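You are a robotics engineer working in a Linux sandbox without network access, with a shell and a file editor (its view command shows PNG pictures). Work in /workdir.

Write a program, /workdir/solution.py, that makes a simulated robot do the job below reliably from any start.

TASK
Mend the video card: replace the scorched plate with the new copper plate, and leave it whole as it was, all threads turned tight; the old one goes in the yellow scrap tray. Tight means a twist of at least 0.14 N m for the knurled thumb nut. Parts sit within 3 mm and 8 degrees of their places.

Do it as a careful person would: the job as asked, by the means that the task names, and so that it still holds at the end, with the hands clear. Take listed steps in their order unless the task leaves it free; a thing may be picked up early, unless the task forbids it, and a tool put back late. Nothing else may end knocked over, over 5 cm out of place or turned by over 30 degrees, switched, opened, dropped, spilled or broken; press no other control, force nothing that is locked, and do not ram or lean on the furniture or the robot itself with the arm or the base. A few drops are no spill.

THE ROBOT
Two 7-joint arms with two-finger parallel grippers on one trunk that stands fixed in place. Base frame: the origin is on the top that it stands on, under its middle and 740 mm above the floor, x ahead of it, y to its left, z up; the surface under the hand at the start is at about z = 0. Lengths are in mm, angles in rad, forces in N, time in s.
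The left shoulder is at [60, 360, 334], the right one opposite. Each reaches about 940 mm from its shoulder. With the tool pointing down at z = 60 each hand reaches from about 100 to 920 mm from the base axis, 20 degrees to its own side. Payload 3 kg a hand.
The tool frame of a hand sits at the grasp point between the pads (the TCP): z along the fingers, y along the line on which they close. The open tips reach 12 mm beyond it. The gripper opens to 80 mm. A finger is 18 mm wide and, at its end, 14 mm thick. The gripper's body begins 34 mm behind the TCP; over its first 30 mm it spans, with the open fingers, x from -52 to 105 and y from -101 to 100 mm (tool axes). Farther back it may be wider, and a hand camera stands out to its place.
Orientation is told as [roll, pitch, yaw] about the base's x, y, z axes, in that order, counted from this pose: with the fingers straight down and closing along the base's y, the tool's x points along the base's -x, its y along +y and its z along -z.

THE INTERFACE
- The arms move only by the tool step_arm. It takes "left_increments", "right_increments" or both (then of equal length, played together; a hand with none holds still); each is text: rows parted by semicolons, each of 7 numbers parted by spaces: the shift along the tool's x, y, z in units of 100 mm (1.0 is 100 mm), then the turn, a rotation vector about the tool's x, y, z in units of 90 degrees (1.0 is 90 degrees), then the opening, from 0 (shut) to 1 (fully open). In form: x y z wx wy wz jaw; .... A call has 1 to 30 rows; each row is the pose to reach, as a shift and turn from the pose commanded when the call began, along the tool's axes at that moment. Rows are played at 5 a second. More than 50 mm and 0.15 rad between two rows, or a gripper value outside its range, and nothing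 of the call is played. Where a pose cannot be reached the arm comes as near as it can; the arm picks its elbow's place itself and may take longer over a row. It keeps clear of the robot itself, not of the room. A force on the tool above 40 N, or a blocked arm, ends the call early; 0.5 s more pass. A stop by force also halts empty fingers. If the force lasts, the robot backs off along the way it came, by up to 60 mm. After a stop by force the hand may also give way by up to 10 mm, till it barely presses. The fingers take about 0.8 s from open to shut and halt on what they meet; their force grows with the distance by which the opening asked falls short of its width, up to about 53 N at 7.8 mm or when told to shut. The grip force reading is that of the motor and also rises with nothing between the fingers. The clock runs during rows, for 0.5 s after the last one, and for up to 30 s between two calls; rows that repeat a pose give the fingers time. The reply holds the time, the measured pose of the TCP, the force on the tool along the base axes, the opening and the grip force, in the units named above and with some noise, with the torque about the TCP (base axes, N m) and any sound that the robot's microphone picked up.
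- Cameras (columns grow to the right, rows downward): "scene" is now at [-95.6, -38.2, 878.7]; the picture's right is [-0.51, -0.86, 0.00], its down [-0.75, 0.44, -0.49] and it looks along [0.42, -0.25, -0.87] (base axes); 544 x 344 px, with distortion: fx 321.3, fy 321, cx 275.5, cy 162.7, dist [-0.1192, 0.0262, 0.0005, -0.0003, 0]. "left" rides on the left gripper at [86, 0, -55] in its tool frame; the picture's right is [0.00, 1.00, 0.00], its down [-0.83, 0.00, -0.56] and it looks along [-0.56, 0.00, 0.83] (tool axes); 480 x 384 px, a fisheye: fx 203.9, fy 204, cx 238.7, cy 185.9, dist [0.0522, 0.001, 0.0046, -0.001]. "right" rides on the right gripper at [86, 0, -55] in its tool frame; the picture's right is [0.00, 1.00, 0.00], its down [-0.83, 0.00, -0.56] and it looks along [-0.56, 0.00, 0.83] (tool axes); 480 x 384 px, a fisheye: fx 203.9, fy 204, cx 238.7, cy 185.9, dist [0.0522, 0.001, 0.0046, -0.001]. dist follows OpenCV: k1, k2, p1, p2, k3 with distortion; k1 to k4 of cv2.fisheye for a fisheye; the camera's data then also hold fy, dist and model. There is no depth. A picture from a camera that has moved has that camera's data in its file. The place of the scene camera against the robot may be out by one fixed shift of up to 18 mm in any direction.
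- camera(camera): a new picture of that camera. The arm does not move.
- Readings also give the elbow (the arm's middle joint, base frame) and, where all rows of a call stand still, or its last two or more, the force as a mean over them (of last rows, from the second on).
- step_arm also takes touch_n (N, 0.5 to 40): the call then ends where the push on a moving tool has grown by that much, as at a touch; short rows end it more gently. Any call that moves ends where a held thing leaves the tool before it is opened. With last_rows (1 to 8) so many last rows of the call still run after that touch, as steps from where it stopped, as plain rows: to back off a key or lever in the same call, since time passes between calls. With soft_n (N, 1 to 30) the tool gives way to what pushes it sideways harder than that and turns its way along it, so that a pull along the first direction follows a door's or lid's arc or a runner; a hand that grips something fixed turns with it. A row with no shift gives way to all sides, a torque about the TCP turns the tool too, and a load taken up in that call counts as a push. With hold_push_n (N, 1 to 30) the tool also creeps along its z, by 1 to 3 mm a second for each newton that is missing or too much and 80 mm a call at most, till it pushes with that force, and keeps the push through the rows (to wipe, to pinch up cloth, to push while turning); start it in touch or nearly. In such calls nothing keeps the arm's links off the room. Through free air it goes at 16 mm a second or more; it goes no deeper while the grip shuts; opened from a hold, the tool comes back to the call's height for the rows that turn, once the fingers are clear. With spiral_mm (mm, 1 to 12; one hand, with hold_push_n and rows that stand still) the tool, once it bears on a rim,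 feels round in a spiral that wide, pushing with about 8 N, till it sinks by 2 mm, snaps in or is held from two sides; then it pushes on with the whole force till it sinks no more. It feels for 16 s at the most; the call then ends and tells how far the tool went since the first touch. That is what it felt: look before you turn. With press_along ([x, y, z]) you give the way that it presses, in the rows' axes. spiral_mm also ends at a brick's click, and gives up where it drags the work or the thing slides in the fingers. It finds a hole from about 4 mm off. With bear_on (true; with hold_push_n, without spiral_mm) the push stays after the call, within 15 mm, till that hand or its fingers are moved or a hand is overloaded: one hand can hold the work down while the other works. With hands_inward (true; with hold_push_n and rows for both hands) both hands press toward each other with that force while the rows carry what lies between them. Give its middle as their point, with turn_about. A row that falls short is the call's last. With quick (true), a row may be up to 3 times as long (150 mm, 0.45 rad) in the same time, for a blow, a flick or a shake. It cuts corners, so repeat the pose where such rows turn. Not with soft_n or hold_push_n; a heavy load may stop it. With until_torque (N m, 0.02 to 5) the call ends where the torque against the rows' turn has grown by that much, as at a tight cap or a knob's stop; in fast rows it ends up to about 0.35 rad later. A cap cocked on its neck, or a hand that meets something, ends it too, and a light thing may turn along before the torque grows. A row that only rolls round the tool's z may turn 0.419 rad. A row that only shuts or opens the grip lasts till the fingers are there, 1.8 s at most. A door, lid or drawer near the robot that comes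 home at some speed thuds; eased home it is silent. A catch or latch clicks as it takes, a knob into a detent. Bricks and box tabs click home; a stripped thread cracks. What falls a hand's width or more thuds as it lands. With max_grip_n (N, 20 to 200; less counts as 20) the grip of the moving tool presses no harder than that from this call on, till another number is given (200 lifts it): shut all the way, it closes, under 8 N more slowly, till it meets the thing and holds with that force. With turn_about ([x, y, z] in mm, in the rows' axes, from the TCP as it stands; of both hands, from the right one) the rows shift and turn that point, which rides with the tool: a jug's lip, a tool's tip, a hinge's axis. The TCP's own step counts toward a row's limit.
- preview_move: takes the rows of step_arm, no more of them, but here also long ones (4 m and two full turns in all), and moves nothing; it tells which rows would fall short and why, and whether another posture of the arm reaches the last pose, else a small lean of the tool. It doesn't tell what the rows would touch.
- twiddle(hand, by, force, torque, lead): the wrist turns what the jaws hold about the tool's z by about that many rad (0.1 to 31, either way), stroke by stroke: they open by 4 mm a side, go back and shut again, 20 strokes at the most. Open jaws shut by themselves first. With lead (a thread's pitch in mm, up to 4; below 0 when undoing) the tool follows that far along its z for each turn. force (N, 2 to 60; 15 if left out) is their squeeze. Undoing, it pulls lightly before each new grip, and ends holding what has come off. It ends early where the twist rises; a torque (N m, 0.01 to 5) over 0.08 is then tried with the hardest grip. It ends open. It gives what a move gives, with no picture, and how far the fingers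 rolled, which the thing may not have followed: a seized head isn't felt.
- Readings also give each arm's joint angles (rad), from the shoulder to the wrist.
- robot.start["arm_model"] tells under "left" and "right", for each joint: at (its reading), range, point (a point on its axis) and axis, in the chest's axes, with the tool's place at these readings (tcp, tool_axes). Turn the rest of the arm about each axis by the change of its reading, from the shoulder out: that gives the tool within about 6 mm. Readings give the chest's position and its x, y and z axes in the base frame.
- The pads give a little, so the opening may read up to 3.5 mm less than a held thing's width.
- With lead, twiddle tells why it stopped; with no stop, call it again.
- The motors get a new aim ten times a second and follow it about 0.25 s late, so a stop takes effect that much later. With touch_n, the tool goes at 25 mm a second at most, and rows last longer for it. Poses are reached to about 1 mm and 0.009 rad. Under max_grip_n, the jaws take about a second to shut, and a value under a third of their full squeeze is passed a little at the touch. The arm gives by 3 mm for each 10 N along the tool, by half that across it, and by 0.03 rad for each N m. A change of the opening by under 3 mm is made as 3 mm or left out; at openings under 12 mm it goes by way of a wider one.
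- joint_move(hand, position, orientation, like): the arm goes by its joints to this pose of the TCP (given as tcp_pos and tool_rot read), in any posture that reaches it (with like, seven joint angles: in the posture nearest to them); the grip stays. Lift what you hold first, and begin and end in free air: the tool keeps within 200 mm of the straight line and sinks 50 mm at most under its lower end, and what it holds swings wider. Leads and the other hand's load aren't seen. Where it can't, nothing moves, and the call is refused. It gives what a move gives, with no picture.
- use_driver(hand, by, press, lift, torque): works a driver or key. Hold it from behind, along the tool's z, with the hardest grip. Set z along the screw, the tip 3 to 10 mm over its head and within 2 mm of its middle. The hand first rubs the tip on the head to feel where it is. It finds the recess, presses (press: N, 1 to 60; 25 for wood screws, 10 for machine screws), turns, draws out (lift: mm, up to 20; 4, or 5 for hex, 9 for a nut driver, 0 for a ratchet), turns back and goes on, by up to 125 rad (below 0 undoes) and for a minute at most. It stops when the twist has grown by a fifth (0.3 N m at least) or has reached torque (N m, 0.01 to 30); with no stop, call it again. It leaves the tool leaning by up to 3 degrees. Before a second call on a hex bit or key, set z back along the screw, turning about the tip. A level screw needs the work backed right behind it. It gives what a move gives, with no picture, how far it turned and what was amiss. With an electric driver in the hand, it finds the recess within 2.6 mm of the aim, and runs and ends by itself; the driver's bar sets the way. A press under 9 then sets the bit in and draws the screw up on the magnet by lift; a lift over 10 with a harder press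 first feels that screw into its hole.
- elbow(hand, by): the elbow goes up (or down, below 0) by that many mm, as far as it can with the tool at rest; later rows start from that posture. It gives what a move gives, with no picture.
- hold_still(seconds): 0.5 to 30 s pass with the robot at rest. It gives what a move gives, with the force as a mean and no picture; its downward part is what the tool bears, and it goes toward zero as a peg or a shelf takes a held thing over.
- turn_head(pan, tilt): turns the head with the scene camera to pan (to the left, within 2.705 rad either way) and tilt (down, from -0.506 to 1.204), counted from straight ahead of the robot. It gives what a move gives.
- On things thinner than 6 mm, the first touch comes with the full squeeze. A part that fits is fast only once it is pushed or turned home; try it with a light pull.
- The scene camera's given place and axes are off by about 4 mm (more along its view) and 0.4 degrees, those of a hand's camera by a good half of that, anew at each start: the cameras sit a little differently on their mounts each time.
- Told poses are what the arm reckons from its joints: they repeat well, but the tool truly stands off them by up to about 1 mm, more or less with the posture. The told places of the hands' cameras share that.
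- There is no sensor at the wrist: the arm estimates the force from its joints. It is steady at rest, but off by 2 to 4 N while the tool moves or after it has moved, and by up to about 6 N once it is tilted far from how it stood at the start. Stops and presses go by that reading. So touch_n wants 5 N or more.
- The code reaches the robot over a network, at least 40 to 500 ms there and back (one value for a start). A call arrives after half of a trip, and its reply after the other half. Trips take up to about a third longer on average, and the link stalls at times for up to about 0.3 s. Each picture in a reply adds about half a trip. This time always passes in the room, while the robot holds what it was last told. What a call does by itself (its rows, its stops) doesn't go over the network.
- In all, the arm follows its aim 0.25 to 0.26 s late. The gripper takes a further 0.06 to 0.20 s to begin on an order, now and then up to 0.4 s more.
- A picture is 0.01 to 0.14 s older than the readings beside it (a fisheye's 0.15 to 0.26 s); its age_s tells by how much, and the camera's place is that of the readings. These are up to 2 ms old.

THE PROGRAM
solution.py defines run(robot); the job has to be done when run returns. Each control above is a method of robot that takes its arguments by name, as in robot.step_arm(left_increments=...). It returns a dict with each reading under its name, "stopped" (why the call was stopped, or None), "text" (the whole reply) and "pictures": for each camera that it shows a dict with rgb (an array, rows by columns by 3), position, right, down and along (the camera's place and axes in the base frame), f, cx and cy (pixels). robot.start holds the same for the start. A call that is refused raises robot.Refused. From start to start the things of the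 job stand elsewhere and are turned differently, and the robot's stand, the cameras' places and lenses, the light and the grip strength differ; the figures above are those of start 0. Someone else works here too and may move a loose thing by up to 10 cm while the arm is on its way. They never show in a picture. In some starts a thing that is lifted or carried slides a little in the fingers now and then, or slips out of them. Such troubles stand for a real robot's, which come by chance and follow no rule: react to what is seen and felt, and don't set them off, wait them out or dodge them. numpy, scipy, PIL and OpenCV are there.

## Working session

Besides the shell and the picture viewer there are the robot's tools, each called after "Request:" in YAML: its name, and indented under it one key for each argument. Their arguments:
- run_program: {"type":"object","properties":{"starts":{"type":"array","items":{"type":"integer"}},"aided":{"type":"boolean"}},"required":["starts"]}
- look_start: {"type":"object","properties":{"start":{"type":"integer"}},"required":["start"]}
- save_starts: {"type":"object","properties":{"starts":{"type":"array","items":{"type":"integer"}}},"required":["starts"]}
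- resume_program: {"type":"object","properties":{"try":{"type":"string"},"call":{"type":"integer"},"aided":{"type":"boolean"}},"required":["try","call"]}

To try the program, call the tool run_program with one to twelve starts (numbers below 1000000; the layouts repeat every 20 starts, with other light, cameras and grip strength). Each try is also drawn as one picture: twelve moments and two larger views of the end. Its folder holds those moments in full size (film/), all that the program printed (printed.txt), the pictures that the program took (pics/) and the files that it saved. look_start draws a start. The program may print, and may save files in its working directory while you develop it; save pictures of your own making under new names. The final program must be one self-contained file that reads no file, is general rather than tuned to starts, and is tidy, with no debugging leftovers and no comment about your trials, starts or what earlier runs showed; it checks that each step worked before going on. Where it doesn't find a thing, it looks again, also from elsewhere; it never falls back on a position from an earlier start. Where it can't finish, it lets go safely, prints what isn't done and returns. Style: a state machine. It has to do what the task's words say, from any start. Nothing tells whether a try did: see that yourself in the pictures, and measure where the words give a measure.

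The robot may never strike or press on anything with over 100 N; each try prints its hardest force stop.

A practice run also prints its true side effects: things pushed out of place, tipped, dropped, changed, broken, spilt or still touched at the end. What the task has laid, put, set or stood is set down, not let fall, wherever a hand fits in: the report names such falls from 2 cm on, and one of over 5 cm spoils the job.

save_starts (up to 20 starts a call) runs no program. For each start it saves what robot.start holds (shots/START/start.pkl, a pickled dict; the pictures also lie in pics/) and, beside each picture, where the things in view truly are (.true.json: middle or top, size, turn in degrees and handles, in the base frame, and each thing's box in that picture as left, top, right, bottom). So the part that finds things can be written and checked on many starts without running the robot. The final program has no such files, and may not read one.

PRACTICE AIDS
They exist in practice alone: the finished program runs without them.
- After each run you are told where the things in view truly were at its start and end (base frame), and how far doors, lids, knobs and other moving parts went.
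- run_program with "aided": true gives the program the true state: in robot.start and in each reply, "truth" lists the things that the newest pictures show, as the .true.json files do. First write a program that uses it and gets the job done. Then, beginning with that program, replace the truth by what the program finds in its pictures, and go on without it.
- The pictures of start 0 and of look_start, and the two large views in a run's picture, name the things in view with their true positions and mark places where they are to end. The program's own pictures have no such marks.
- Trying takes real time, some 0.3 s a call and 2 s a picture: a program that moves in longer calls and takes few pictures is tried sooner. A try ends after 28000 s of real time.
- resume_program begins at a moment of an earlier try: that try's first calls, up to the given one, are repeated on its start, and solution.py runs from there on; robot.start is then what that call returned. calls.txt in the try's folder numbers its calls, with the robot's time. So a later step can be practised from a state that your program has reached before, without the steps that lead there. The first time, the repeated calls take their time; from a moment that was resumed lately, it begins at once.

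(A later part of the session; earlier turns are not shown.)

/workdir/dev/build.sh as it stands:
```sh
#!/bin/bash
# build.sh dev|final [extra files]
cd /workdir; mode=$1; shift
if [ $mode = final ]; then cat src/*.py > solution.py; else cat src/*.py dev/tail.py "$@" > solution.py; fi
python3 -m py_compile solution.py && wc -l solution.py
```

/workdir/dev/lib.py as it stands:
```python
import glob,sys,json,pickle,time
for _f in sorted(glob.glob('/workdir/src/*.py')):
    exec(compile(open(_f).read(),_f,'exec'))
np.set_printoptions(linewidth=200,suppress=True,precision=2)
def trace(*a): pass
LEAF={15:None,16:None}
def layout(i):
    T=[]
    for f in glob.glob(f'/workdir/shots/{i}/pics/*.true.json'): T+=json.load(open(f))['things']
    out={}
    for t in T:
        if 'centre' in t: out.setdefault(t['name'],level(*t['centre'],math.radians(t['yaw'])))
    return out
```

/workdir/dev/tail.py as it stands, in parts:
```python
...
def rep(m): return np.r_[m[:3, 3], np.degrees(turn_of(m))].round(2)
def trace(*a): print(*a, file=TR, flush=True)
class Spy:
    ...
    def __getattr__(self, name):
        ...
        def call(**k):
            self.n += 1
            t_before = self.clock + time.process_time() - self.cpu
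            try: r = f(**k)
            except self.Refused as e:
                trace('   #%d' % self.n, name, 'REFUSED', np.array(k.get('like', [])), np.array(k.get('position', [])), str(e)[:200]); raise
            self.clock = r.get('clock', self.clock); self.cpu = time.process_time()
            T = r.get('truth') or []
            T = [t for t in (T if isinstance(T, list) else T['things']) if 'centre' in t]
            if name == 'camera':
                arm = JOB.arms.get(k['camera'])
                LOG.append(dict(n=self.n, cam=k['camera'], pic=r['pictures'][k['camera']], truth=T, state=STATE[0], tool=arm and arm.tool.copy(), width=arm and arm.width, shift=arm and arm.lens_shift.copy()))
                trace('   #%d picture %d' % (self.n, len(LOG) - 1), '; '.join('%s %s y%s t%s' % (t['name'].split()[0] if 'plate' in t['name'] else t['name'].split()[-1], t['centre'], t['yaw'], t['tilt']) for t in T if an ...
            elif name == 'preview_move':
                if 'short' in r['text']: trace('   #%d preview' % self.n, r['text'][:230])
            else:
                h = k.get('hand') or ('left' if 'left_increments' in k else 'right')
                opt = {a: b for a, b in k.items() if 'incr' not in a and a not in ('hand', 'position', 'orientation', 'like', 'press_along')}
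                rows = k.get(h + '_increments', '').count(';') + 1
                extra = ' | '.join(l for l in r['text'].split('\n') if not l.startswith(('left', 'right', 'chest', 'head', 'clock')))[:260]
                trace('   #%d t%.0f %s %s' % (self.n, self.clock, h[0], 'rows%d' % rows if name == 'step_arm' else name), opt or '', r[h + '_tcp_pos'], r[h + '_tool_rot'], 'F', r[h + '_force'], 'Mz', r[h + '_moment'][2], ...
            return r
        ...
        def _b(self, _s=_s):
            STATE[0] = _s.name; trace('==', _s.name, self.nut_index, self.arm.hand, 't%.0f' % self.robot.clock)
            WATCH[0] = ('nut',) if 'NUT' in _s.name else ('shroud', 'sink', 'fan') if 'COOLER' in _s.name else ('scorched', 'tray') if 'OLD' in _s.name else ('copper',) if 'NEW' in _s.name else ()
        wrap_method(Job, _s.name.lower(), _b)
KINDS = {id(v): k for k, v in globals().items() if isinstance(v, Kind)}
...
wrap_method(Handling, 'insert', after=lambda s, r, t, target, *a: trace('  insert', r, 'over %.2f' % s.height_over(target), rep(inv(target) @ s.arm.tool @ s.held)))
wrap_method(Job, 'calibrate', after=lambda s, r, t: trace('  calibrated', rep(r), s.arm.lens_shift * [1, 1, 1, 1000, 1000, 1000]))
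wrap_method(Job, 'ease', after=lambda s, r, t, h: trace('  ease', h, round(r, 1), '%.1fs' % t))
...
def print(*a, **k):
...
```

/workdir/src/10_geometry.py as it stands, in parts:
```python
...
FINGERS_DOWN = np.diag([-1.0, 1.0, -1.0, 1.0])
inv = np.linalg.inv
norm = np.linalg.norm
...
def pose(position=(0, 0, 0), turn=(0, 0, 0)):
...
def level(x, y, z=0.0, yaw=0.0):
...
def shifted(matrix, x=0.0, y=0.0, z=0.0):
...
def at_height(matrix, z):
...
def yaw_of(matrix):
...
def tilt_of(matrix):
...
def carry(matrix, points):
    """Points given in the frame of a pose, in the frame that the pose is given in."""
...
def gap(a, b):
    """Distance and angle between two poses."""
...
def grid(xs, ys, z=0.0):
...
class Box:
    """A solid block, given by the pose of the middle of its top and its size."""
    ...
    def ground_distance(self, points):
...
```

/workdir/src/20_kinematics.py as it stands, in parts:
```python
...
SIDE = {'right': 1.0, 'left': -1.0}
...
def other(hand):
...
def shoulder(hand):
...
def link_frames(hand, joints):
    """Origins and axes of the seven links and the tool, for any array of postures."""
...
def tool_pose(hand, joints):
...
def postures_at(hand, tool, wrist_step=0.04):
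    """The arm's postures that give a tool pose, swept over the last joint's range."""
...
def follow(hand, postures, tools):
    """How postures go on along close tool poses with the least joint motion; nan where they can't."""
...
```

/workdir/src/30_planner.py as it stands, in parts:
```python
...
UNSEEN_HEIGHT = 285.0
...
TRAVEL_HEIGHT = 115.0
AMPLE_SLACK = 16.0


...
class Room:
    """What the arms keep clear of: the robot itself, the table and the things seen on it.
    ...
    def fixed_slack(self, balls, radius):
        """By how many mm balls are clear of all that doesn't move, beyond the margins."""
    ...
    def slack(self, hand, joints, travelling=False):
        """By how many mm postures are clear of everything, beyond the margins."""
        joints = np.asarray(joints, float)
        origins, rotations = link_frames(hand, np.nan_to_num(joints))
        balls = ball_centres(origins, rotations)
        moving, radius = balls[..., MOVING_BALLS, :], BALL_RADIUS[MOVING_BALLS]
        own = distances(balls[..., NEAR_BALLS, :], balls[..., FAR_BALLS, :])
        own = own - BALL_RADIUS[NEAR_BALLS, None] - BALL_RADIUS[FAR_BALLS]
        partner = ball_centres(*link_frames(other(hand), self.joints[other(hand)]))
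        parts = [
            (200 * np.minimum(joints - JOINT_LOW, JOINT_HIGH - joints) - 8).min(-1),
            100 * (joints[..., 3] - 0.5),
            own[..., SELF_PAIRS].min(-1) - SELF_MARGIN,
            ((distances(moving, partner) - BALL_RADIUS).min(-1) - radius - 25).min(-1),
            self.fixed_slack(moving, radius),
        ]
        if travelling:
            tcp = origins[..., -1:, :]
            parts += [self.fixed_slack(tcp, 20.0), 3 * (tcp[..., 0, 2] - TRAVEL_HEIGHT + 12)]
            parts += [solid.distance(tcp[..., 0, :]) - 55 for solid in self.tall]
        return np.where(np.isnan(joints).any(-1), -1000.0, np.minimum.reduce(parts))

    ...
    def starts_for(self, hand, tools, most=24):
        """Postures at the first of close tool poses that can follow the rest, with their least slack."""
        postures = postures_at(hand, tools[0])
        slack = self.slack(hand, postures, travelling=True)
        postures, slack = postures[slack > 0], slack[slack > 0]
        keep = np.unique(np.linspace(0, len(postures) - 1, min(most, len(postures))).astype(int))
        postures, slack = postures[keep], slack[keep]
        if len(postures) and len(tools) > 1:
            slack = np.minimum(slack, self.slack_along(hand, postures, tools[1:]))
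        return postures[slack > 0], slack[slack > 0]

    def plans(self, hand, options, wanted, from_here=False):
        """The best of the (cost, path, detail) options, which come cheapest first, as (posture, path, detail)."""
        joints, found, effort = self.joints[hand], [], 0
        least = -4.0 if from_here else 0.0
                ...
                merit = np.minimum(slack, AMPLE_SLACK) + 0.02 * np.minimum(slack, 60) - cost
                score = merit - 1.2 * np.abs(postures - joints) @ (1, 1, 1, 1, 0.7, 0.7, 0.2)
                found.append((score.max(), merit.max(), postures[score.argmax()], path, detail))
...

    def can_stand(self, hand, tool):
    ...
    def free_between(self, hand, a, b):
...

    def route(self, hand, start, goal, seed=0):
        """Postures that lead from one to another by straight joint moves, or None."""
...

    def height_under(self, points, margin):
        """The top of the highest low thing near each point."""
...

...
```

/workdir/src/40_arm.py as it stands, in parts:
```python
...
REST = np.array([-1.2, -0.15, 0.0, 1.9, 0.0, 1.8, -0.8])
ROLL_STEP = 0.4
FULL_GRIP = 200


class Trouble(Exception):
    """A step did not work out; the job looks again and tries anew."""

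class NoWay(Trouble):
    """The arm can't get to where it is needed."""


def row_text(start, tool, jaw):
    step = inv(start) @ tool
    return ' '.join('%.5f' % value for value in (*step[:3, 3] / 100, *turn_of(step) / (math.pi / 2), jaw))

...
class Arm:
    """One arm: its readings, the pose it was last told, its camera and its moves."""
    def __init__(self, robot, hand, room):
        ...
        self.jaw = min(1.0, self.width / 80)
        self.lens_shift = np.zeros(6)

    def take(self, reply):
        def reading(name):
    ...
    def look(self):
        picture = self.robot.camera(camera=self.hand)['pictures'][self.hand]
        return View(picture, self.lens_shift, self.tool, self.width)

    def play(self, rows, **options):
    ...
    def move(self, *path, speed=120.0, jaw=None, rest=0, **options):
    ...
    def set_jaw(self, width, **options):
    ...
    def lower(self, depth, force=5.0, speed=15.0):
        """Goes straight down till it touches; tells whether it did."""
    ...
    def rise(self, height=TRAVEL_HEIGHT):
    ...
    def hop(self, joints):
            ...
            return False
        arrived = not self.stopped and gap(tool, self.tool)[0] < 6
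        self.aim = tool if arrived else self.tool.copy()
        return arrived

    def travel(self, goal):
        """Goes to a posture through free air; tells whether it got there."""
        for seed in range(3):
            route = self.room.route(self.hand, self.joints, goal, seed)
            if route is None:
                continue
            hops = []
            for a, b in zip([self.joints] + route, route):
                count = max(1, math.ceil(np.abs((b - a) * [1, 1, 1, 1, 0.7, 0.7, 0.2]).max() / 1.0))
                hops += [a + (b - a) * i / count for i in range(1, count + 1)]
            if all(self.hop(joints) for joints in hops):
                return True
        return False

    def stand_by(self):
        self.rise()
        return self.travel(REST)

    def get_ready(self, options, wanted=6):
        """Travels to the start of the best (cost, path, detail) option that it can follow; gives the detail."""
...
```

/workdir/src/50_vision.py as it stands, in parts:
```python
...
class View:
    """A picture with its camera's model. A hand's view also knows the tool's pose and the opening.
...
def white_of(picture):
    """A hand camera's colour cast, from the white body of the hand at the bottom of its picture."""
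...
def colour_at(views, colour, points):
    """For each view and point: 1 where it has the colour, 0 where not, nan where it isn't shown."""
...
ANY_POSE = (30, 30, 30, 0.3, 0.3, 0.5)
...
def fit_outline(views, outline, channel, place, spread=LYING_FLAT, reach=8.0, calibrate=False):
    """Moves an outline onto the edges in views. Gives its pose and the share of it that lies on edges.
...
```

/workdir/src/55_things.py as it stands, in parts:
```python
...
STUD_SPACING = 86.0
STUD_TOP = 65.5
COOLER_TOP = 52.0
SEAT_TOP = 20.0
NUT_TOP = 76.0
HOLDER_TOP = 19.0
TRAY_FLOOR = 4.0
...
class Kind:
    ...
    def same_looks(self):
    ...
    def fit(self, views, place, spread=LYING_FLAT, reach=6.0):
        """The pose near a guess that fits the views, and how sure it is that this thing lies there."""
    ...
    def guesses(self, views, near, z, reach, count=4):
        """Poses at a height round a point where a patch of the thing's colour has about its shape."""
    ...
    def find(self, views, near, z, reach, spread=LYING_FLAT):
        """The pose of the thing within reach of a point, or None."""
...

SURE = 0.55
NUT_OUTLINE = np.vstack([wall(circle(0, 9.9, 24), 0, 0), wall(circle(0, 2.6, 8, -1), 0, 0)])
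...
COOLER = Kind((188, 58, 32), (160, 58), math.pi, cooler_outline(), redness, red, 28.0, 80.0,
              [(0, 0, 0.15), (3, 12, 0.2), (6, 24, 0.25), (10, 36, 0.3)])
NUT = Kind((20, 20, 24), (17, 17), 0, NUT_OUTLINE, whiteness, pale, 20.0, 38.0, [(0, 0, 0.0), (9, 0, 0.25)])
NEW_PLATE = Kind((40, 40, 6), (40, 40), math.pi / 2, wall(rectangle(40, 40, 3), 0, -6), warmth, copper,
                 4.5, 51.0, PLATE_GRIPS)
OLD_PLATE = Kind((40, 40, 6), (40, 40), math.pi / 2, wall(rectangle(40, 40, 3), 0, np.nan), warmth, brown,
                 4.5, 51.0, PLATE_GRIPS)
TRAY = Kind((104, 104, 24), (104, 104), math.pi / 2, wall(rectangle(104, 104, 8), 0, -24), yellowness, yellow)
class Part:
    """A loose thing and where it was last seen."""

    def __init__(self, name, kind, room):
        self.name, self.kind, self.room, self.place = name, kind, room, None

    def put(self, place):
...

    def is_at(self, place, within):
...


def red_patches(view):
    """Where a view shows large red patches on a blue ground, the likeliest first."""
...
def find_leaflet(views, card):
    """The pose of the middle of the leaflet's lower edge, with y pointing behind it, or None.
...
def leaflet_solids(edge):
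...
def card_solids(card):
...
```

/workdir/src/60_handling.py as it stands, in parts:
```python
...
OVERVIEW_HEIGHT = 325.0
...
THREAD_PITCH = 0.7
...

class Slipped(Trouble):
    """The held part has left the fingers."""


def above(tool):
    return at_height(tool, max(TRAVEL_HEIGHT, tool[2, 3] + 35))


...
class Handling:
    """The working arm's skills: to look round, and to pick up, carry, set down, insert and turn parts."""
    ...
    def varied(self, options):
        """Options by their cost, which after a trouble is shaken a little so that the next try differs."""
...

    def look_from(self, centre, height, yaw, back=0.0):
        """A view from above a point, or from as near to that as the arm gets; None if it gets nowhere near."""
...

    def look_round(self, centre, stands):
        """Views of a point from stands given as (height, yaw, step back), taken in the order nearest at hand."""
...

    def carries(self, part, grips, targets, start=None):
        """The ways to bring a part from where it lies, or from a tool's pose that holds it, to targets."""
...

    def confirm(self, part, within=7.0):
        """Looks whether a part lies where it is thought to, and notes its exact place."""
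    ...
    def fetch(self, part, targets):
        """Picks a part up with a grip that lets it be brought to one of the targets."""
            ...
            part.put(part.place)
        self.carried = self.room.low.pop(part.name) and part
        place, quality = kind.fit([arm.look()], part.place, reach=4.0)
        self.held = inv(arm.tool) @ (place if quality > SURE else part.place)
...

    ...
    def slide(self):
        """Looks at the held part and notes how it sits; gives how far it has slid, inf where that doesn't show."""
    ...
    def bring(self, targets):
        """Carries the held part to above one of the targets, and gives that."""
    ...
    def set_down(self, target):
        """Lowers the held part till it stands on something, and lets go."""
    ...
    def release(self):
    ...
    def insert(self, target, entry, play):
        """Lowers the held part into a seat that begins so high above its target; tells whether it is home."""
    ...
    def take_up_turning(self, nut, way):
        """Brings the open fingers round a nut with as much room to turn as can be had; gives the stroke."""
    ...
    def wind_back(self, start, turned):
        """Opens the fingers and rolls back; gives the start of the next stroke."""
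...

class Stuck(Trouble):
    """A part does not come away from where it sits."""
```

```bash
cd /workdir && python3 - <<'E'
s=open('src/30_planner.py').read()
s=s.replace('''AMPLE_SLACK = 16.0
''','''TRAVEL_TILT = 0.75
AMPLE_SLACK = 16.0
JOINT_WEIGHTS = np.array([1, 1, 1, 1, 0.7, 0.7, 0.25])
''')
s=s.replace('''            parts += [self.fixed_slack(tcp, 20.0), 3 * (tcp[..., 0, 2] - TRAVEL_HEIGHT + 12)]
''','''            parts += [self.fixed_slack(tcp, 20.0), 3 * (tcp[..., 0, 2] - TRAVEL_HEIGHT + 12)]
            parts += [300 * (-rotations[..., -1, 2, 2] - math.cos(TRAVEL_TILT))]
''')
s=s.replace("score = merit - 1.2 * np.abs(postures - joints) @ (1, 1, 1, 1, 0.7, 0.7, 0.2)","score = merit - 1.5 * np.abs(postures - joints) @ JOINT_WEIGHTS")
old=s[s.index("    def route(self"):s.index("    def height_under")]
new='''    def waypoints(self, hand, start, goal, chance):
        """Free postures round two ends and between them, from which a route may be made."""
        ends = [tool_pose(hand, start), tool_pose(hand, goal)]
        lifted = [follow(hand, [end], [shifted(tool, z=30 * i) for i in range(1, 9)])[0]
                  for end, tool in zip((start, goal), ends)]
        found = [column[1::2] for column in lifted]
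        for end in (start, goal):
            found += [end + chance.normal(0, spread, (150, 7)) for spread in (0.1, 0.25)]
        between = []
        for share in chance.random(60):
            position = ends[0][:3, 3] + share * (ends[1] - ends[0])[:3, 3] + chance.normal(0, 130, 3)
            position[2] = max(position[2], TRAVEL_HEIGHT + 40 * chance.random())
            tool = pose(position, chance.normal(0, (0.2, 0.2, 0))) @ level(0, 0, 0, 7 * chance.random()) @ FINGERS_DOWN
            between.append(postures_at(hand, tool, 0.1))
        between = chance.permutation(np.concatenate(between))[:900]
        between[:, 6] = start[6] + chance.uniform(-0.2, 1.2, len(between)) * (goal - start)[6] + chance.normal(0, 0.4, len(between))
        counts = [4, 4, 12, 12, 12, 12, 220]
        return np.concatenate([group[self.slack(hand, group, travelling=True) > 16][:count]
                               for group, count in zip(found + [between], counts)])

    def route(self, hand, start, goal, seed=0):
        """Postures that lead from one to another by straight joint moves, or None."""
        if seed == 0 and self.free_between(hand, start, goal):
            return [goal]
        nodes = np.vstack([start, goal, self.waypoints(hand, start, goal, np.random.default_rng(seed))])
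        length = norm((nodes[:, None] - nodes) * JOINT_WEIGHTS, axis=-1)
        cost = length + 0.3 * length ** 2 + 0.3
        cost[0, 1] = 0
        free = set()
        for _ in range(600):
            before = dijkstra(cost, indices=0, return_predecessors=True)[1]
            if before[1] < 0:
                return None
            chain = [1]
            while chain[0] != 0:
                chain.insert(0, before[chain[0]])
            edges = [edge for edge in zip(chain, chain[1:]) if edge not in free]
            for i, j in edges:
                if self.free_between(hand, nodes[i], nodes[j]):
                    free.add((i, j))
                else:
                    cost[i, j] = cost[j, i] = 0
            if free.issuperset(edges):
                return list(nodes[chain[1:]])
        return None

'''
s=s.replace(old,new)
open('src/30_planner.py','w').write(s)
E
sed -i 's/^SURE = 0.55/SURE = 0.45/' src/55_things.py
cat > dev/t12.py <<'E'
exec(open('/workdir/dev/vlib.py').read())
def room_for(i):
    L=layout(i); card=at_height(L['fan shroud'],0); room=Room()
    room.joints={'left':REST.copy(),'right':REST.copy()}; room.work=card[:2,3]; room.low.update(card_solids(card))
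    tr=L.get('video card leaflet')
    edge=at_height(tr@level(0,-96.5),0) if tr is not None else card@{15:level(-5,180),16:level(-115,235,0,-0.04)}[i]
    room.tall=leaflet_solids(edge)
    return room,card,L
if __name__=='__main__':
  for i in (13,17,18,11,0,15,16,19):
    room,card,L=room_for(i); rng=np.random.default_rng(1)
    P=[]
    for z,us in ((375,(0,)),(117,(-86,0,86,288))):
        for u in us:
            q=np.concatenate([postures_at('right',card@level(u,121 if u>200 else 20*(z>300),z,yaw)@FINGERS_DOWN) for yaw in np.arange(0,6.28,0.5)])
            q=q[room.slack('right',q,True)>5]
            if len(q): P+=list(q[rng.integers(len(q),size=2)])
    out=[]
    for k in range(14):
        a,b=rng.choice(len(P),2,replace=False); t0=time.time()
        for seed in range(3):
            r=room.route('right',P[a],P[b],seed)
            if r is not None: break
        out.append('%s(%d,%.1fs)'%('X' if r is None else len(r),seed,time.time()-t0))
        if r is None: print('   ',P[a],P[b])
    print(i,len(P),*out)
E
python3 dev/t12.py
```

```text
13 6 1(0,0.0s) 2(0,0.2s) 2(0,0.1s) 6(0,0.2s) 1(0,0.0s) 1(0,0.0s) 3(0,0.2s) 5(0,0.2s) 3(0,0.3s) 3(0,0.7s) 2(0,0.1s) 4(0,1.5s) 4(0,1.6s) 3(0,0.7s)
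17 6 1(0,0.0s) 3(0,1.5s) 3(0,0.7s) 6(0,0.5s) 4(0,0.1s) 2(0,0.1s) 2(0,0.4s) 4(0,0.3s) 3(0,2.8s) 3(0,1.9s) 3(0,0.7s) 4(0,1.5s) 4(0,1.6s) 3(0,2.0s)
    [ 2.53  1.4  -2.68  2.81  0.46  1.69 -1.89] [ 2.05  0.23 -1.68  2.8  -2.57 -0.43 -0.45]
    [ 2.05  0.23 -1.68  2.8  -2.57 -0.43 -0.45] [ 2.53  1.4  -2.68  2.81  0.46  1.69 -1.89]
    [ 2.05  0.23 -1.68  2.8  -2.57 -0.43 -0.45] [ 2.53  1.4  -2.68  2.81  0.46  1.69 -1.89]
18 6 1(0,0.0s) 1(0,0.0s) 3(0,0.2s) 5(0,0.4s) 6(0,0.2s) 2(0,0.3s) 3(0,0.2s) 7(0,1.0s) X(2,12.6s) X(2,12.5s) 3(0,0.2s) 4(0,1.1s) 4(0,1.1s) X(2,12.2s)
11 6 1(0,0.0s) 1(0,0.0s) 1(0,0.0s) 5(0,0.2s) 1(0,0.0s) 1(0,0.0s) 1(0,0.0s) 4(0,0.2s) 2(0,0.1s) 3(0,0.4s) 1(0,0.0s) 4(0,1.5s) 4(0,1.5s) 3(0,0.4s)
0 8 1(0,0.0s) 5(0,0.2s) 1(0,0.0s) 2(0,0.1s) 1(0,0.0s) 3(0,0.1s) 3(0,0.1s) 4(0,0.2s) 3(0,0.6s) 4(0,0.3s) 4(0,0.1s) 3(0,0.2s) 3(0,0.3s) 4(0,1.0s)
    [-0.1  -0.27  1.62  2.74 -2.5  -0.47 -3.49] [-2.33 -0.24 -2.37  2.51  2.78 -0.49 -1.25]
    [ 0.7  -0.15  1.23  2.83 -2.77 -0.39 -0.57] [-2.33 -0.24 -2.37  2.51  2.78 -0.49 -1.25]
    [ 2.12 -1.06 -0.27  2.76 -0.23  1.42 -0.77] [-2.45 -0.41 -2.45  2.27 -0.46  0.6  -0.05]
    [-2.33 -0.24 -2.37  2.51  2.78 -0.49 -1.25] [-0.19 -0.18  1.77  2.71 -2.7  -0.43 -3.25]
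    [ 0.68 -0.16  1.24  2.83 -2.73 -0.39 -1.61] [-2.1   1.19 -2.63  2.74  0.47  1.54 -2.05]
    [-0.19 -0.18  1.77  2.71 -2.7  -0.43 -3.25] [-2.1   1.19 -2.63  2.74  0.47  1.54 -2.05]
    [-2.33 -0.24 -2.37  2.51  2.78 -0.49 -1.25] [ 2.12 -1.06 -0.27  2.76 -0.23  1.42 -0.77]
    [-2.1   1.19 -2.63  2.74  0.47  1.54 -2.05] [ 0.19  0.87  1.24  2.2  -1.1   0.95 -0.17]
    [-2.45 -0.41 -2.45  2.27 -0.46  0.6  -0.05] [ 2.12 -1.06 -0.27  2.76 -0.23  1.42 -0.77]
15 10 X(2,17.9s) X(2,19.6s) 3(0,2.3s) X(2,13.4s) X(2,19.0s) 4(0,0.8s) X(2,16.4s) 3(0,1.4s) 3(0,0.3s) X(2,15.0s) X(2,13.2s) 3(0,0.3s) X(2,13.3s) X(2,13.5s)
16 8 3(0,0.2s) 3(0,0.2s) 3(0,0.1s) 2(0,0.1s) 3(0,0.1s) 1(0,0.0s) 1(0,0.0s) 4(0,0.1s) 4(0,0.1s) 3(0,0.1s) 5(0,0.2s) 1(0,0.0s) 1(0,0.0s) 1(0,0.0s)
19 10 1(0,0.0s) 4(0,0.2s) 1(0,0.0s) 3(0,0.2s) 1(0,0.0s) 2(0,0.1s) 3(0,0.1s) 2(0,0.1s) 1(0,0.0s) 3(0,0.1s) 2(0,0.2s) 2(0,0.1s) 4(0,0.2s) 3(0,0.3s)
```

```bash
cd /workdir && python3 - <<'E'
s=open('src/30_planner.py').read()
s=s.replace('''        postures = postures_at(hand, tools[0])
        slack = self.slack(hand, postures, travelling=True)
''','''        postures = postures_at(hand, tools[0])
        postures = postures[np.abs(postures[:, 2]) < 2.3]
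        slack = self.slack(hand, postures, travelling=True)
''')
open('src/30_planner.py','w').write(s)

s=open('src/40_arm.py').read()
s=s.replace('''ROLL_STEP = 0.4
''','''ROLL_STEP = 0.4
HOP = 0.4
''')
s=s.replace('''class NoWay(Trouble):
    """The arm can't get to where it is needed."""
''','''class NoWay(Trouble):
    """The arm can't get to where it is needed."""


class Bumped(Trouble):
    """The arm has met something on a way that seemed free."""
''')
s=s.replace('''        self.lens_shift = np.zeros(6)
''','''        self.lens_shift = np.zeros(6)
        self.whites = [white_of(robot.start['pictures'][hand])]
''')
s=s.replace('''        return View(picture, self.lens_shift, self.tool, self.width)
''','''        if self.tool[2, 3] > UNSEEN_HEIGHT:
            self.whites.append(white_of(picture))
        return View(picture, self.lens_shift, self.tool, self.width, np.median(self.whites, 0))
''')
old=s[s.index("        arrived = not self.stopped and gap(tool, self.tool)[0] < 6"):s.index("    def stand_by")]
new='''        arrived = not self.stopped and gap(tool, self.tool)[0] < 6
        self.aim = tool if arrived else self.tool.copy()
        if self.stopped:
            raise Bumped('the arm met something on its way')
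        return arrived and norm(np.subtract(*link_frames(self.hand, [joints, self.joints])[0]), axis=-1).max() < 35

    def travel(self, goal):
        """Goes to a posture through free air, in hops short enough to keep to the route; tells whether it got there."""
        for seed in range(2):
            route = self.room.route(self.hand, self.joints, goal, seed)
            if route is None:
                continue
            hops = []
            for a, b in zip([self.joints] + route, route):
                count = max(1, math.ceil(np.abs((b - a) * JOINT_WEIGHTS).max() / HOP))
                hops += [a + (b - a) * i / count for i in range(1, count + 1)]
            if all(self.hop(joints) for joints in hops):
                return True
        return False

'''
s=s.replace(old,new)
open('src/40_arm.py','w').write(s)

s=open('src/60_handling.py').read()
old=s[s.index("    def look_from("):s.index("    def carries(")]
new='''    def look_round(self, centre, height):
        """Views of a point from above it, or as near as the arm gets, with the hand turned four ways."""
        arm, options = self.arm, []
        yaw, offsets = yaw_of(arm.tool @ FINGERS_DOWN), (0, -40, 40, -90, 90, -150, 150)
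        for x, y, turn, lift in itertools.product(offsets, offsets, (0, -1, 1), (0, 50)):
            tool = level(centre[0] + x, centre[1] + y, height + lift, yaw + turn) @ FINGERS_DOWN
            options.append((math.hypot(x, y) / 5 + abs(turn) + lift / 5, [tool], None))
        arm.get_ready(self.varied(options), wanted=3)
        arm.set_jaw(80)
        views, stand = [arm.look()], arm.joints
        for turn in (1, 2, 3, -1, -2, -3):
            posture = stand + np.eye(7)[6] * turn * 1.35 * np.sign(stand[6] + 0.8)
            if len(views) < 4 and self.room.slack(arm.hand, posture, travelling=True) > 0 and arm.travel(posture):
                arm.set_jaw(80)
                views.append(arm.look())
        return views

'''
s=s.replace(old,new)
s=s.replace('''class Slipped(Trouble):
    """The held part has left the fingers."""
''','''class Slipped(Trouble):
    """The held part has left the fingers."""


class Stuck(Trouble):
    """A part does not come away from where it sits."""
''')
s=s[:s.rindex("class Stuck(Trouble)")].rstrip()+"\n\n\n"
s=s.replace('''        self.carried = self.room.low.pop(part.name) and part
''','''        del self.room.low[part.name]
        self.carried = part
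        if part.home is None:
            part.home = part.place
''')
open('src/60_handling.py','w').write(s)

s=open('src/55_things.py').read()
s=s.replace('''    """A loose thing and where it was last seen."""

    def __init__(self, name, kind, room):
        self.name, self.kind, self.room, self.place = name, kind, room, None
''','''    """A loose thing, where it was last seen, and where it was when first picked up."""

    def __init__(self, name, kind, room):
        self.name, self.kind, self.room = name, kind, room
        self.place = self.home = None
''')
open('src/55_things.py','w').write(s)
E
cat > src/70_job.py <<'E'
# ----------------------------------------------------------------------------- the job

MOST_TROUBLES_IN_A_STEP = 8
MOST_TROUBLES = 30
NUT_LOOSE_TOP = 81.0
TIGHT_TWIST = 0.24


class State(enum.Enum):
    SURVEY = 'find the card, the tray and the copper plate'
    UNDO_NUT = 'undo the thumb nuts'
    PARK_NUT = 'take the thumb nuts off'
    PARK_COOLER = 'take the cooler off'
    SCRAP_OLD_PLATE = 'put the scorched plate in the tray'
    FIT_NEW_PLATE = 'fit the copper plate'
    SEAT_COOLER = 'put the cooler back'
    SET_NUT = 'put the thumb nuts back'
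    TIGHTEN_NUT = 'turn the thumb nuts tight'
    INSPECT = 'check the card'
    RECOVER = 'put things right after a trouble'
    DONE = 'done'


class Job:
    """The state machine. Each state's method does one step, checks it and gives the next state."""

    def __init__(self, robot):
        self.robot, self.room = robot, Room()
        self.arms = {hand: Arm(robot, hand, self.room) for hand in SIDE}
        self.hand = Handling(self.arms['right'], self.room)
        self.card, self.views = None, []
        self.cooler = Part('cooler', COOLER, self.room)
        self.old_plate = Part('scorched plate', OLD_PLATE, self.room)
        self.new_plate = Part('copper plate', NEW_PLATE, self.room)
        self.tray = Part('tray', TRAY, self.room)
        self.nuts = [Part(name, NUT, self.room) for name in ('first nut', 'second nut')]
        self.nut_index = 0
        self.step, self.trouble = State.SURVEY, None

    @property
    def arm(self):
        return self.hand.arm

    @property
    def nut(self):
        return self.nuts[self.nut_index]

    def on_card(self, z, along=0.0):
        return self.card @ level(along, 0, z)

    def on_stud(self, z, index=None):
        return self.on_card(z, STUD_SPACING * (1, -1)[self.nut_index if index is None else index])

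    def run(self):
        state, troubles = State.SURVEY, []
        while state is not State.DONE:
            if state is not State.RECOVER:
                self.step = state
            try:
                state = getattr(self, state.name.lower())()
            except (Trouble, self.robot.Refused) as trouble:
                print(f'{state.value}: {trouble}')
                troubles.append((self.step, self.nut_index))
                if troubles.count(troubles[-1]) > MOST_TROUBLES_IN_A_STEP or len(troubles) > MOST_TROUBLES:
                    break
                self.trouble, state = trouble, State.RECOVER
            self.hand.variety = 4.0 * troubles.count((self.step, self.nut_index))
        self.finish(state)

    def finish(self, state):
        self.arm.rise(200)
        print('The card is mended.' if state is State.DONE else 'Not done: ' + self.step.value)

    # ---- finding things

    def use(self, hand):
        """Makes one arm the working one, with the other out of its way."""
        self.arms[other(hand)].stand_by()
        self.hand.arm = self.arms[hand]

    def head_views(self):
        yield View(self.robot.camera(camera='scene')['pictures']['scene'])
        for arm in self.arms.values():
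            arm.stand_by()
        for pan, tilt in ((0, 1.2), (-0.9, 1.1), (0.9, 1.1), (0, 0.8), (-1.8, 1.1), (1.8, 1.1)):
            self.robot.turn_head(pan=pan, tilt=tilt)
            yield View(self.robot.camera(camera='scene')['pictures']['scene'])

    def calibrate(self, views, place):
        """Corrects the working camera's mount from views of the cooler; gives that one's pose, or None."""
        place, quality, shift = fit_outline(views, COOLER.outline, COOLER.channel, place, calibrate=True)
        if quality < 0.7:
            return None
        self.arm.lens_shift = shift
        return place

    def overview(self, hand, spot):
        """Looks down on a spot with one hand; gives the card's pose if it lies there."""
        self.use(hand)
        self.views = self.hand.look_round(spot, OVERVIEW_HEIGHT)
        for guess in list(COOLER.guesses(self.views, spot, COOLER_TOP, 200)):
            place = self.calibrate(self.views, guess)
            if place is not None:
                return at_height(place, 0)
        return None

    def find_card(self):
        for head_view in self.head_views():
            for spot in red_patches(head_view)[:1]:
                card = self.overview(min(SIDE, key=lambda hand: norm(spot - shoulder(hand))), spot)
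                if card is not None:
                    return card
        raise Trouble('the card is not to be seen')

    def ease(self, hand):
        """How well an arm reaches the places of the job."""
        room = copy.copy(self.room)
        room.low, room.joints = {}, {side: REST for side in SIDE}
        parts = [self.cooler, self.new_plate, self.old_plate, *self.nuts]
        reached = [np.mean([room.can_stand(hand, part.place @ grip) for _, grip in part.kind.grips]) for part in parts]
        reached.append(np.mean([room.can_stand(hand, self.tray.place @ grip) for _, grip in OLD_PLATE.grips]))
        return float(np.log(np.array(reached) + 0.001).sum()) + (0.5 if hand == self.arm.hand else 0.0)

    def note_card(self, card):
        self.card = card
        self.room.work = card[:2, 3]
        self.room.low.update(card_solids(card))
        self.cooler.put(self.on_card(COOLER_TOP))
        self.old_plate.put(self.on_card(SEAT_TOP))
        for index, nut in enumerate(self.nuts):
            nut.put(self.on_stud(NUT_TOP, index))

    def locate(self, part):
        """Looks for a part round where it was last, first from near, then from high up."""
        kind = part.kind
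        heights = {round(part.place[2, 3]), kind.size[2]}
        taken = [nut for nut in self.nuts if kind is NUT and nut is not part]
        for height, reach in ((170, 150), (OVERVIEW_HEIGHT, 400)):
            views = self.hand.look_round(part.place[:2, 3], height)
            fits = [kind.fit(views, guess, ANY_POSE, 8.0)
                    for z in heights for guess in kind.guesses(views, part.place[:3, 3], z, reach)]
            fits = [fit for fit in fits if fit[1] > SURE and not any(nut.is_at(fit[0], 12) for nut in taken)]
            if fits:
                place = max(fits, key=lambda fit: fit[1])[0]
                part.put(place if tilt_of(place) > 0.1 else level(*place[:3, 3], yaw_of(place)))
                return
        raise Trouble(f'the {part.name} is not to be seen')

    def parking_spots(self, part):
        """Free places on the mat for a part, as (cost, pose)."""
        step, kind = 5, part.kind
        xs, ys = np.arange(-380, 381, step), np.arange(-280, 281, step)
        ground = carry(self.card, grid(xs, ys))
        mat = (np.nan_to_num(colour_at(self.views, blue, ground)).max(0) > 0.5).astype(np.uint8)
        inside = cv2.distanceTransform(cv2.morphologyEx(mat, cv2.MORPH_CLOSE, np.ones((3, 3))), cv2.DIST_L2, 5) * step
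        others = [solid for name, solid in self.room.low.items() if name != part.name] + self.room.tall
        free = np.min([solid.ground_distance(ground) for solid in others], 0)
        room = np.minimum(free, 2 * inside + 20) * (inside > 8)
        spots = []
        for yaw in (0, math.pi / 2, 0.5, -0.5) if kind is COOLER else (0,):
            cells = grid(np.arange(0, len(xs), 2), np.arange(0, len(ys), 2))[..., :2].reshape(-1, 2)
            under = np.round(cells[:, None] + carry(level(0, 0, 0, yaw), kind.underside)[:, :2] / step).astype(int)
            least = room[np.clip(under[..., 1], 0, len(ys) - 1), np.clip(under[..., 0], 0, len(xs) - 1)].min(-1)
            where = np.stack([xs[0], ys[0]]) + cells * step
            source = carry(inv(self.card), part.place[:3, 3])[:2]
            cost = np.maximum(70 - least, 0) / 4 + norm(where - source, axis=-1) / 50 + norm(where, axis=-1) / 100
            cost[(least < 30) | (norm(where, axis=-1) > 340)] = np.inf
            for _ in range(4 if kind is COOLER else 10):
                best = cost.argmin()
                if np.isfinite(cost[best]):
                    spots.append((cost[best], self.card @ level(*where[best], kind.size[2], yaw)))
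                    cost[norm(where - where[best], axis=-1) < 55] = np.inf
        if not spots:
            raise Trouble('there is no free place on the mat')
        cheapest = min(cost for cost, _ in spots)
        return any_way_round(kind, [(cost - cheapest, spot) for cost, spot in spots])

    def tray_spots(self):
        floor = at_height(self.tray.place, TRAY_FLOOR + OLD_PLATE.size[2])
        return any_way_round(OLD_PLATE, [(0, floor), (2, floor @ level(0, 0, 0, math.pi / 4))])

    # ---- the states

    def survey(self):
        self.room.work = None
        for arm in self.arms.values():
            arm.rise(OVERVIEW_HEIGHT + 20)
        card = self.find_card()
        tray = TRAY.find(self.views, card[:3, 3], TRAY.size[2], 450)
        plate = NEW_PLATE.find(self.views, card[:3, 3], HOLDER_TOP, 420)
        if tray is None or plate is None:
            raise Trouble('the tray or the copper plate is not to be seen')
        if (inv(card) @ tray)[1, 3] < 0:
            card = card @ level(0, 0, 0, math.pi)
        leaflet = find_leaflet(self.views, card)
        if leaflet is None:
            raise Trouble('the leaflet is not to be seen')
        self.room.tall = leaflet_solids(leaflet)
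        self.tray.put(tray)
        self.new_plate.put(plate)
        self.note_card(card)
        best = max(SIDE, key=self.ease)
        if best != self.arm.hand and self.overview(best, card[:3, 3]) is None:
            raise Trouble('the other hand does not see the card')
        place = self.calibrate(self.views + self.hand.look_round(card[:3, 3], TRAVEL_HEIGHT + 5), self.cooler.place)
        if place is None:
            raise Trouble('the cooler does not show clearly')
        self.note_card(at_height(place, 0))
        return State.UNDO_NUT

    def undo_nut(self):
        hand, arm, nut = self.hand, self.arm, self.nut
        stroke = hand.take_up_turning(nut, -1)
        start, turns = arm.aim, 0.0
        while turns < 14:
            turned = hand.turn(start, stroke, 45)
            turns -= turned / (2 * math.pi)
            nut.put(at_height(nut.place, min(NUT_LOOSE_TOP, nut.place[2, 3] - turned * THREAD_PITCH / (2 * math.pi))))
            if nut.place[2, 3] > NUT_LOOSE_TOP - 1:
                before, z = arm.aim, arm.tool[2, 3]
                arm.move(shifted(before, z=4), rest=2)
                loose = arm.tool[2, 3] - z > 2.2
                arm.move(before)
                if loose:
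                    arm.set_jaw(NUT.opening)
                    return State.PARK_NUT
            start = hand.wind_back(start, turned)
        raise Trouble('the nut does not come off')

    def lay_aside(self, spots):
        """Sets the held part down on the mat and looks where it lies."""
        hand, part = self.hand, self.hand.carried
        spot = hand.bring(spots)
        hand.set_down(spot)
        part.put(level(*part.place[:2, 3], spot[2, 3], yaw_of(part.place)))
        hand.confirm(part, 12)
        part.put(part.place)

    def park(self, part):
        if part.place[2, 3] < part.kind.size[2] + 4:
            return
        spots = self.parking_spots(part)
        self.hand.fetch(part, spots)
        self.hand.slide()
        self.lay_aside(spots)

    def park_nut(self):
        self.room.low['kept for the cooler'] = Box(self.cooler_spot(), COOLER.size)
        try:
            self.park(self.nut)
        finally:
            del self.room.low['kept for the cooler']
        if self.nut_index == 0:
            self.nut_index = 1
            return State.UNDO_NUT
        return State.PARK_COOLER

    def cooler_spot(self):
        low = self.room.low
        self.room.low = {name: solid for name, solid in low.items() if name != 'cooler' and ('nut' not in name or solid.top < 50)}
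        try:
            options = self.hand.carries(self.cooler, COOLER.grips, self.parking_spots(self.cooler))
            plans = self.room.plans(self.arm.hand, options, 2)
        finally:
            self.room.low = low
        if not plans:
            raise NoWay('there is no place for the cooler')
        return plans[0][2][1]

    def park_cooler(self):
        self.park(self.cooler)
        return State.SCRAP_OLD_PLATE

    def scrap_old_plate(self):
        hand = self.hand
        hand.fetch(self.old_plate, self.tray_spots())
        spot = hand.bring(self.tray_spots())
        hand.confirm(self.tray, 12)
        hand.set_down(spot)
        self.arm.look()
        return State.FIT_NEW_PLATE

    def fit_new_plate(self):
        hand = self.hand
        seats = any_way_round(NEW_PLATE, [(0, self.on_card(SEAT_TOP))])
        hand.fetch(self.new_plate, seats)
        seat = hand.bring(seats)
        if hand.slide() > 1.5:
            raise Trouble('the plate slid in the fingers')
        if not hand.insert(seat, 3, 1.5):
            raise Trouble('the plate does not go into its seat')
        hand.release()
        self.new_plate.put(seat)
        hand.confirm(self.new_plate, 3)
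        return State.SEAT_COOLER

    def seat_cooler(self):
        hand = self.hand
        seats = [(0, self.cooler.home)]
        hand.fetch(self.cooler, seats)
        hand.slide()
        seat = hand.bring(seats)
        if hand.slide() > 2.5:
            raise Trouble('the cooler slid in the fingers')
        if not hand.insert(seat, STUD_TOP - SEAT_TOP, 1.8):
            raise Trouble('the cooler does not go onto its studs')
        hand.release()
        self.cooler.put(seat)
        hand.confirm(self.cooler, 3)
        self.nut_index = 1
        return State.SET_NUT

    def set_nut(self):
        hand, nut = self.hand, self.nut
        seats = any_way_round(NUT, [(0, at_height(nut.home, NUT_LOOSE_TOP))])
        hand.fetch(nut, seats)
        seat = hand.bring(seats)
        if hand.slide() > 1.5:
            raise Trouble('the nut slid in the fingers')
        if not hand.insert(seat, STUD_TOP + NUT.size[2] - NUT_LOOSE_TOP, 3.5):
            raise Trouble('the nut does not go onto its stud')
        hand.release()
        nut.put(seat)
        return State.TIGHTEN_NUT

    def tighten_nut(self):
        hand, arm, nut = self.hand, self.arm, self.nut
        stroke = hand.take_up_turning(nut, 1)
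        start, turns, stops = arm.aim, 0.0, 0
        while turns < 12 and stops < 3:
            turned = hand.turn(start, stroke, 45 if stops else 28, until_torque=TIGHT_TWIST)
            stops = stops + 1 if arm.stopped else 0
            turns += turned / (2 * math.pi)
            held = arm.twist
            arm.set_jaw(32)
            trace('  stroke %.2f turns %.2f twist %.2f %.2f' % (turned, turns, held, arm.twist), stops)
            start = hand.wind_back(start, turned)
        nut.put(self.on_stud(NUT_TOP))
        if self.nut_index == 1:
            self.nut_index = 0
            return State.SET_NUT
        return State.INSPECT

    def inspect(self):
        return State.DONE

    def part_of(self, step):
        parts = {State.PARK_COOLER: self.cooler, State.SEAT_COOLER: self.cooler,
                 State.SCRAP_OLD_PLATE: self.old_plate, State.FIT_NEW_PLATE: self.new_plate}
        return parts.get(step, self.nut)

    def recover(self):
        hand, arm = self.hand, self.arm
        if self.step is State.SURVEY:
            return State.SURVEY
        part = self.part_of(self.step)
        if hand.carried is not None:
            self.lay_aside(self.parking_spots(hand.carried))
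        else:
            arm.set_jaw(max(arm.width, part.kind.opening))
        if self.step is State.SCRAP_OLD_PLATE:
            self.locate(self.tray)
        self.locate(part)
        if isinstance(self.trouble, Stuck) and self.step is State.PARK_NUT:
            return State.UNDO_NUT
        return self.step


def any_way_round(kind, targets):
    return [(cost, target @ level(0, 0, 0, yaw)) for cost, target in targets for yaw in kind.same_looks()]


def run(robot):
    Job(robot).run()


E
python3 - <<'E'
s=open('/workdir/dev/tail.py').read()
s=s.replace("shift=arm and arm.lens_shift.copy()))","shift=arm and arm.lens_shift.copy(), white=arm and np.median(arm.whites, 0)))")
s=s.replace("trace('  calibrated', rep(r), s.arm","trace('  calibrated', r is not None and rep(r), s.arm").replace("after=lambda s, r, t: trace('  calibrated'","after=lambda s, r, t, *a: trace('  calibrated'")
s=s.replace("STATE[0] = _s.name; trace('==', _s.name, self.nut_index, self.arm.hand, 't%.0f' % self.robot.clock)\n","STATE[0] = _s.name; trace('==', _s.name, self.nut_index, self.arm.hand, 't%.0f' % self.robot.clock)\n            if _s.name == 'RECOVER': return\n")
s=s.replace("(r[h + '_joint angles'], 'like', np.array(k['like']), 'dt %.1f' % (self.clock - t_before))","(r[h + '_joint angles'], 'dev %.2f' % np.abs(np.array(k['like']) - r[h + '_joint angles']).max())")
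s+='''MOST_TROUBLES_IN_A_STEP = 2
'''
open('/workdir/dev/tail.py','w').write(s)
E
dev/build.sh dev
```

```text
1635 solution.py
```

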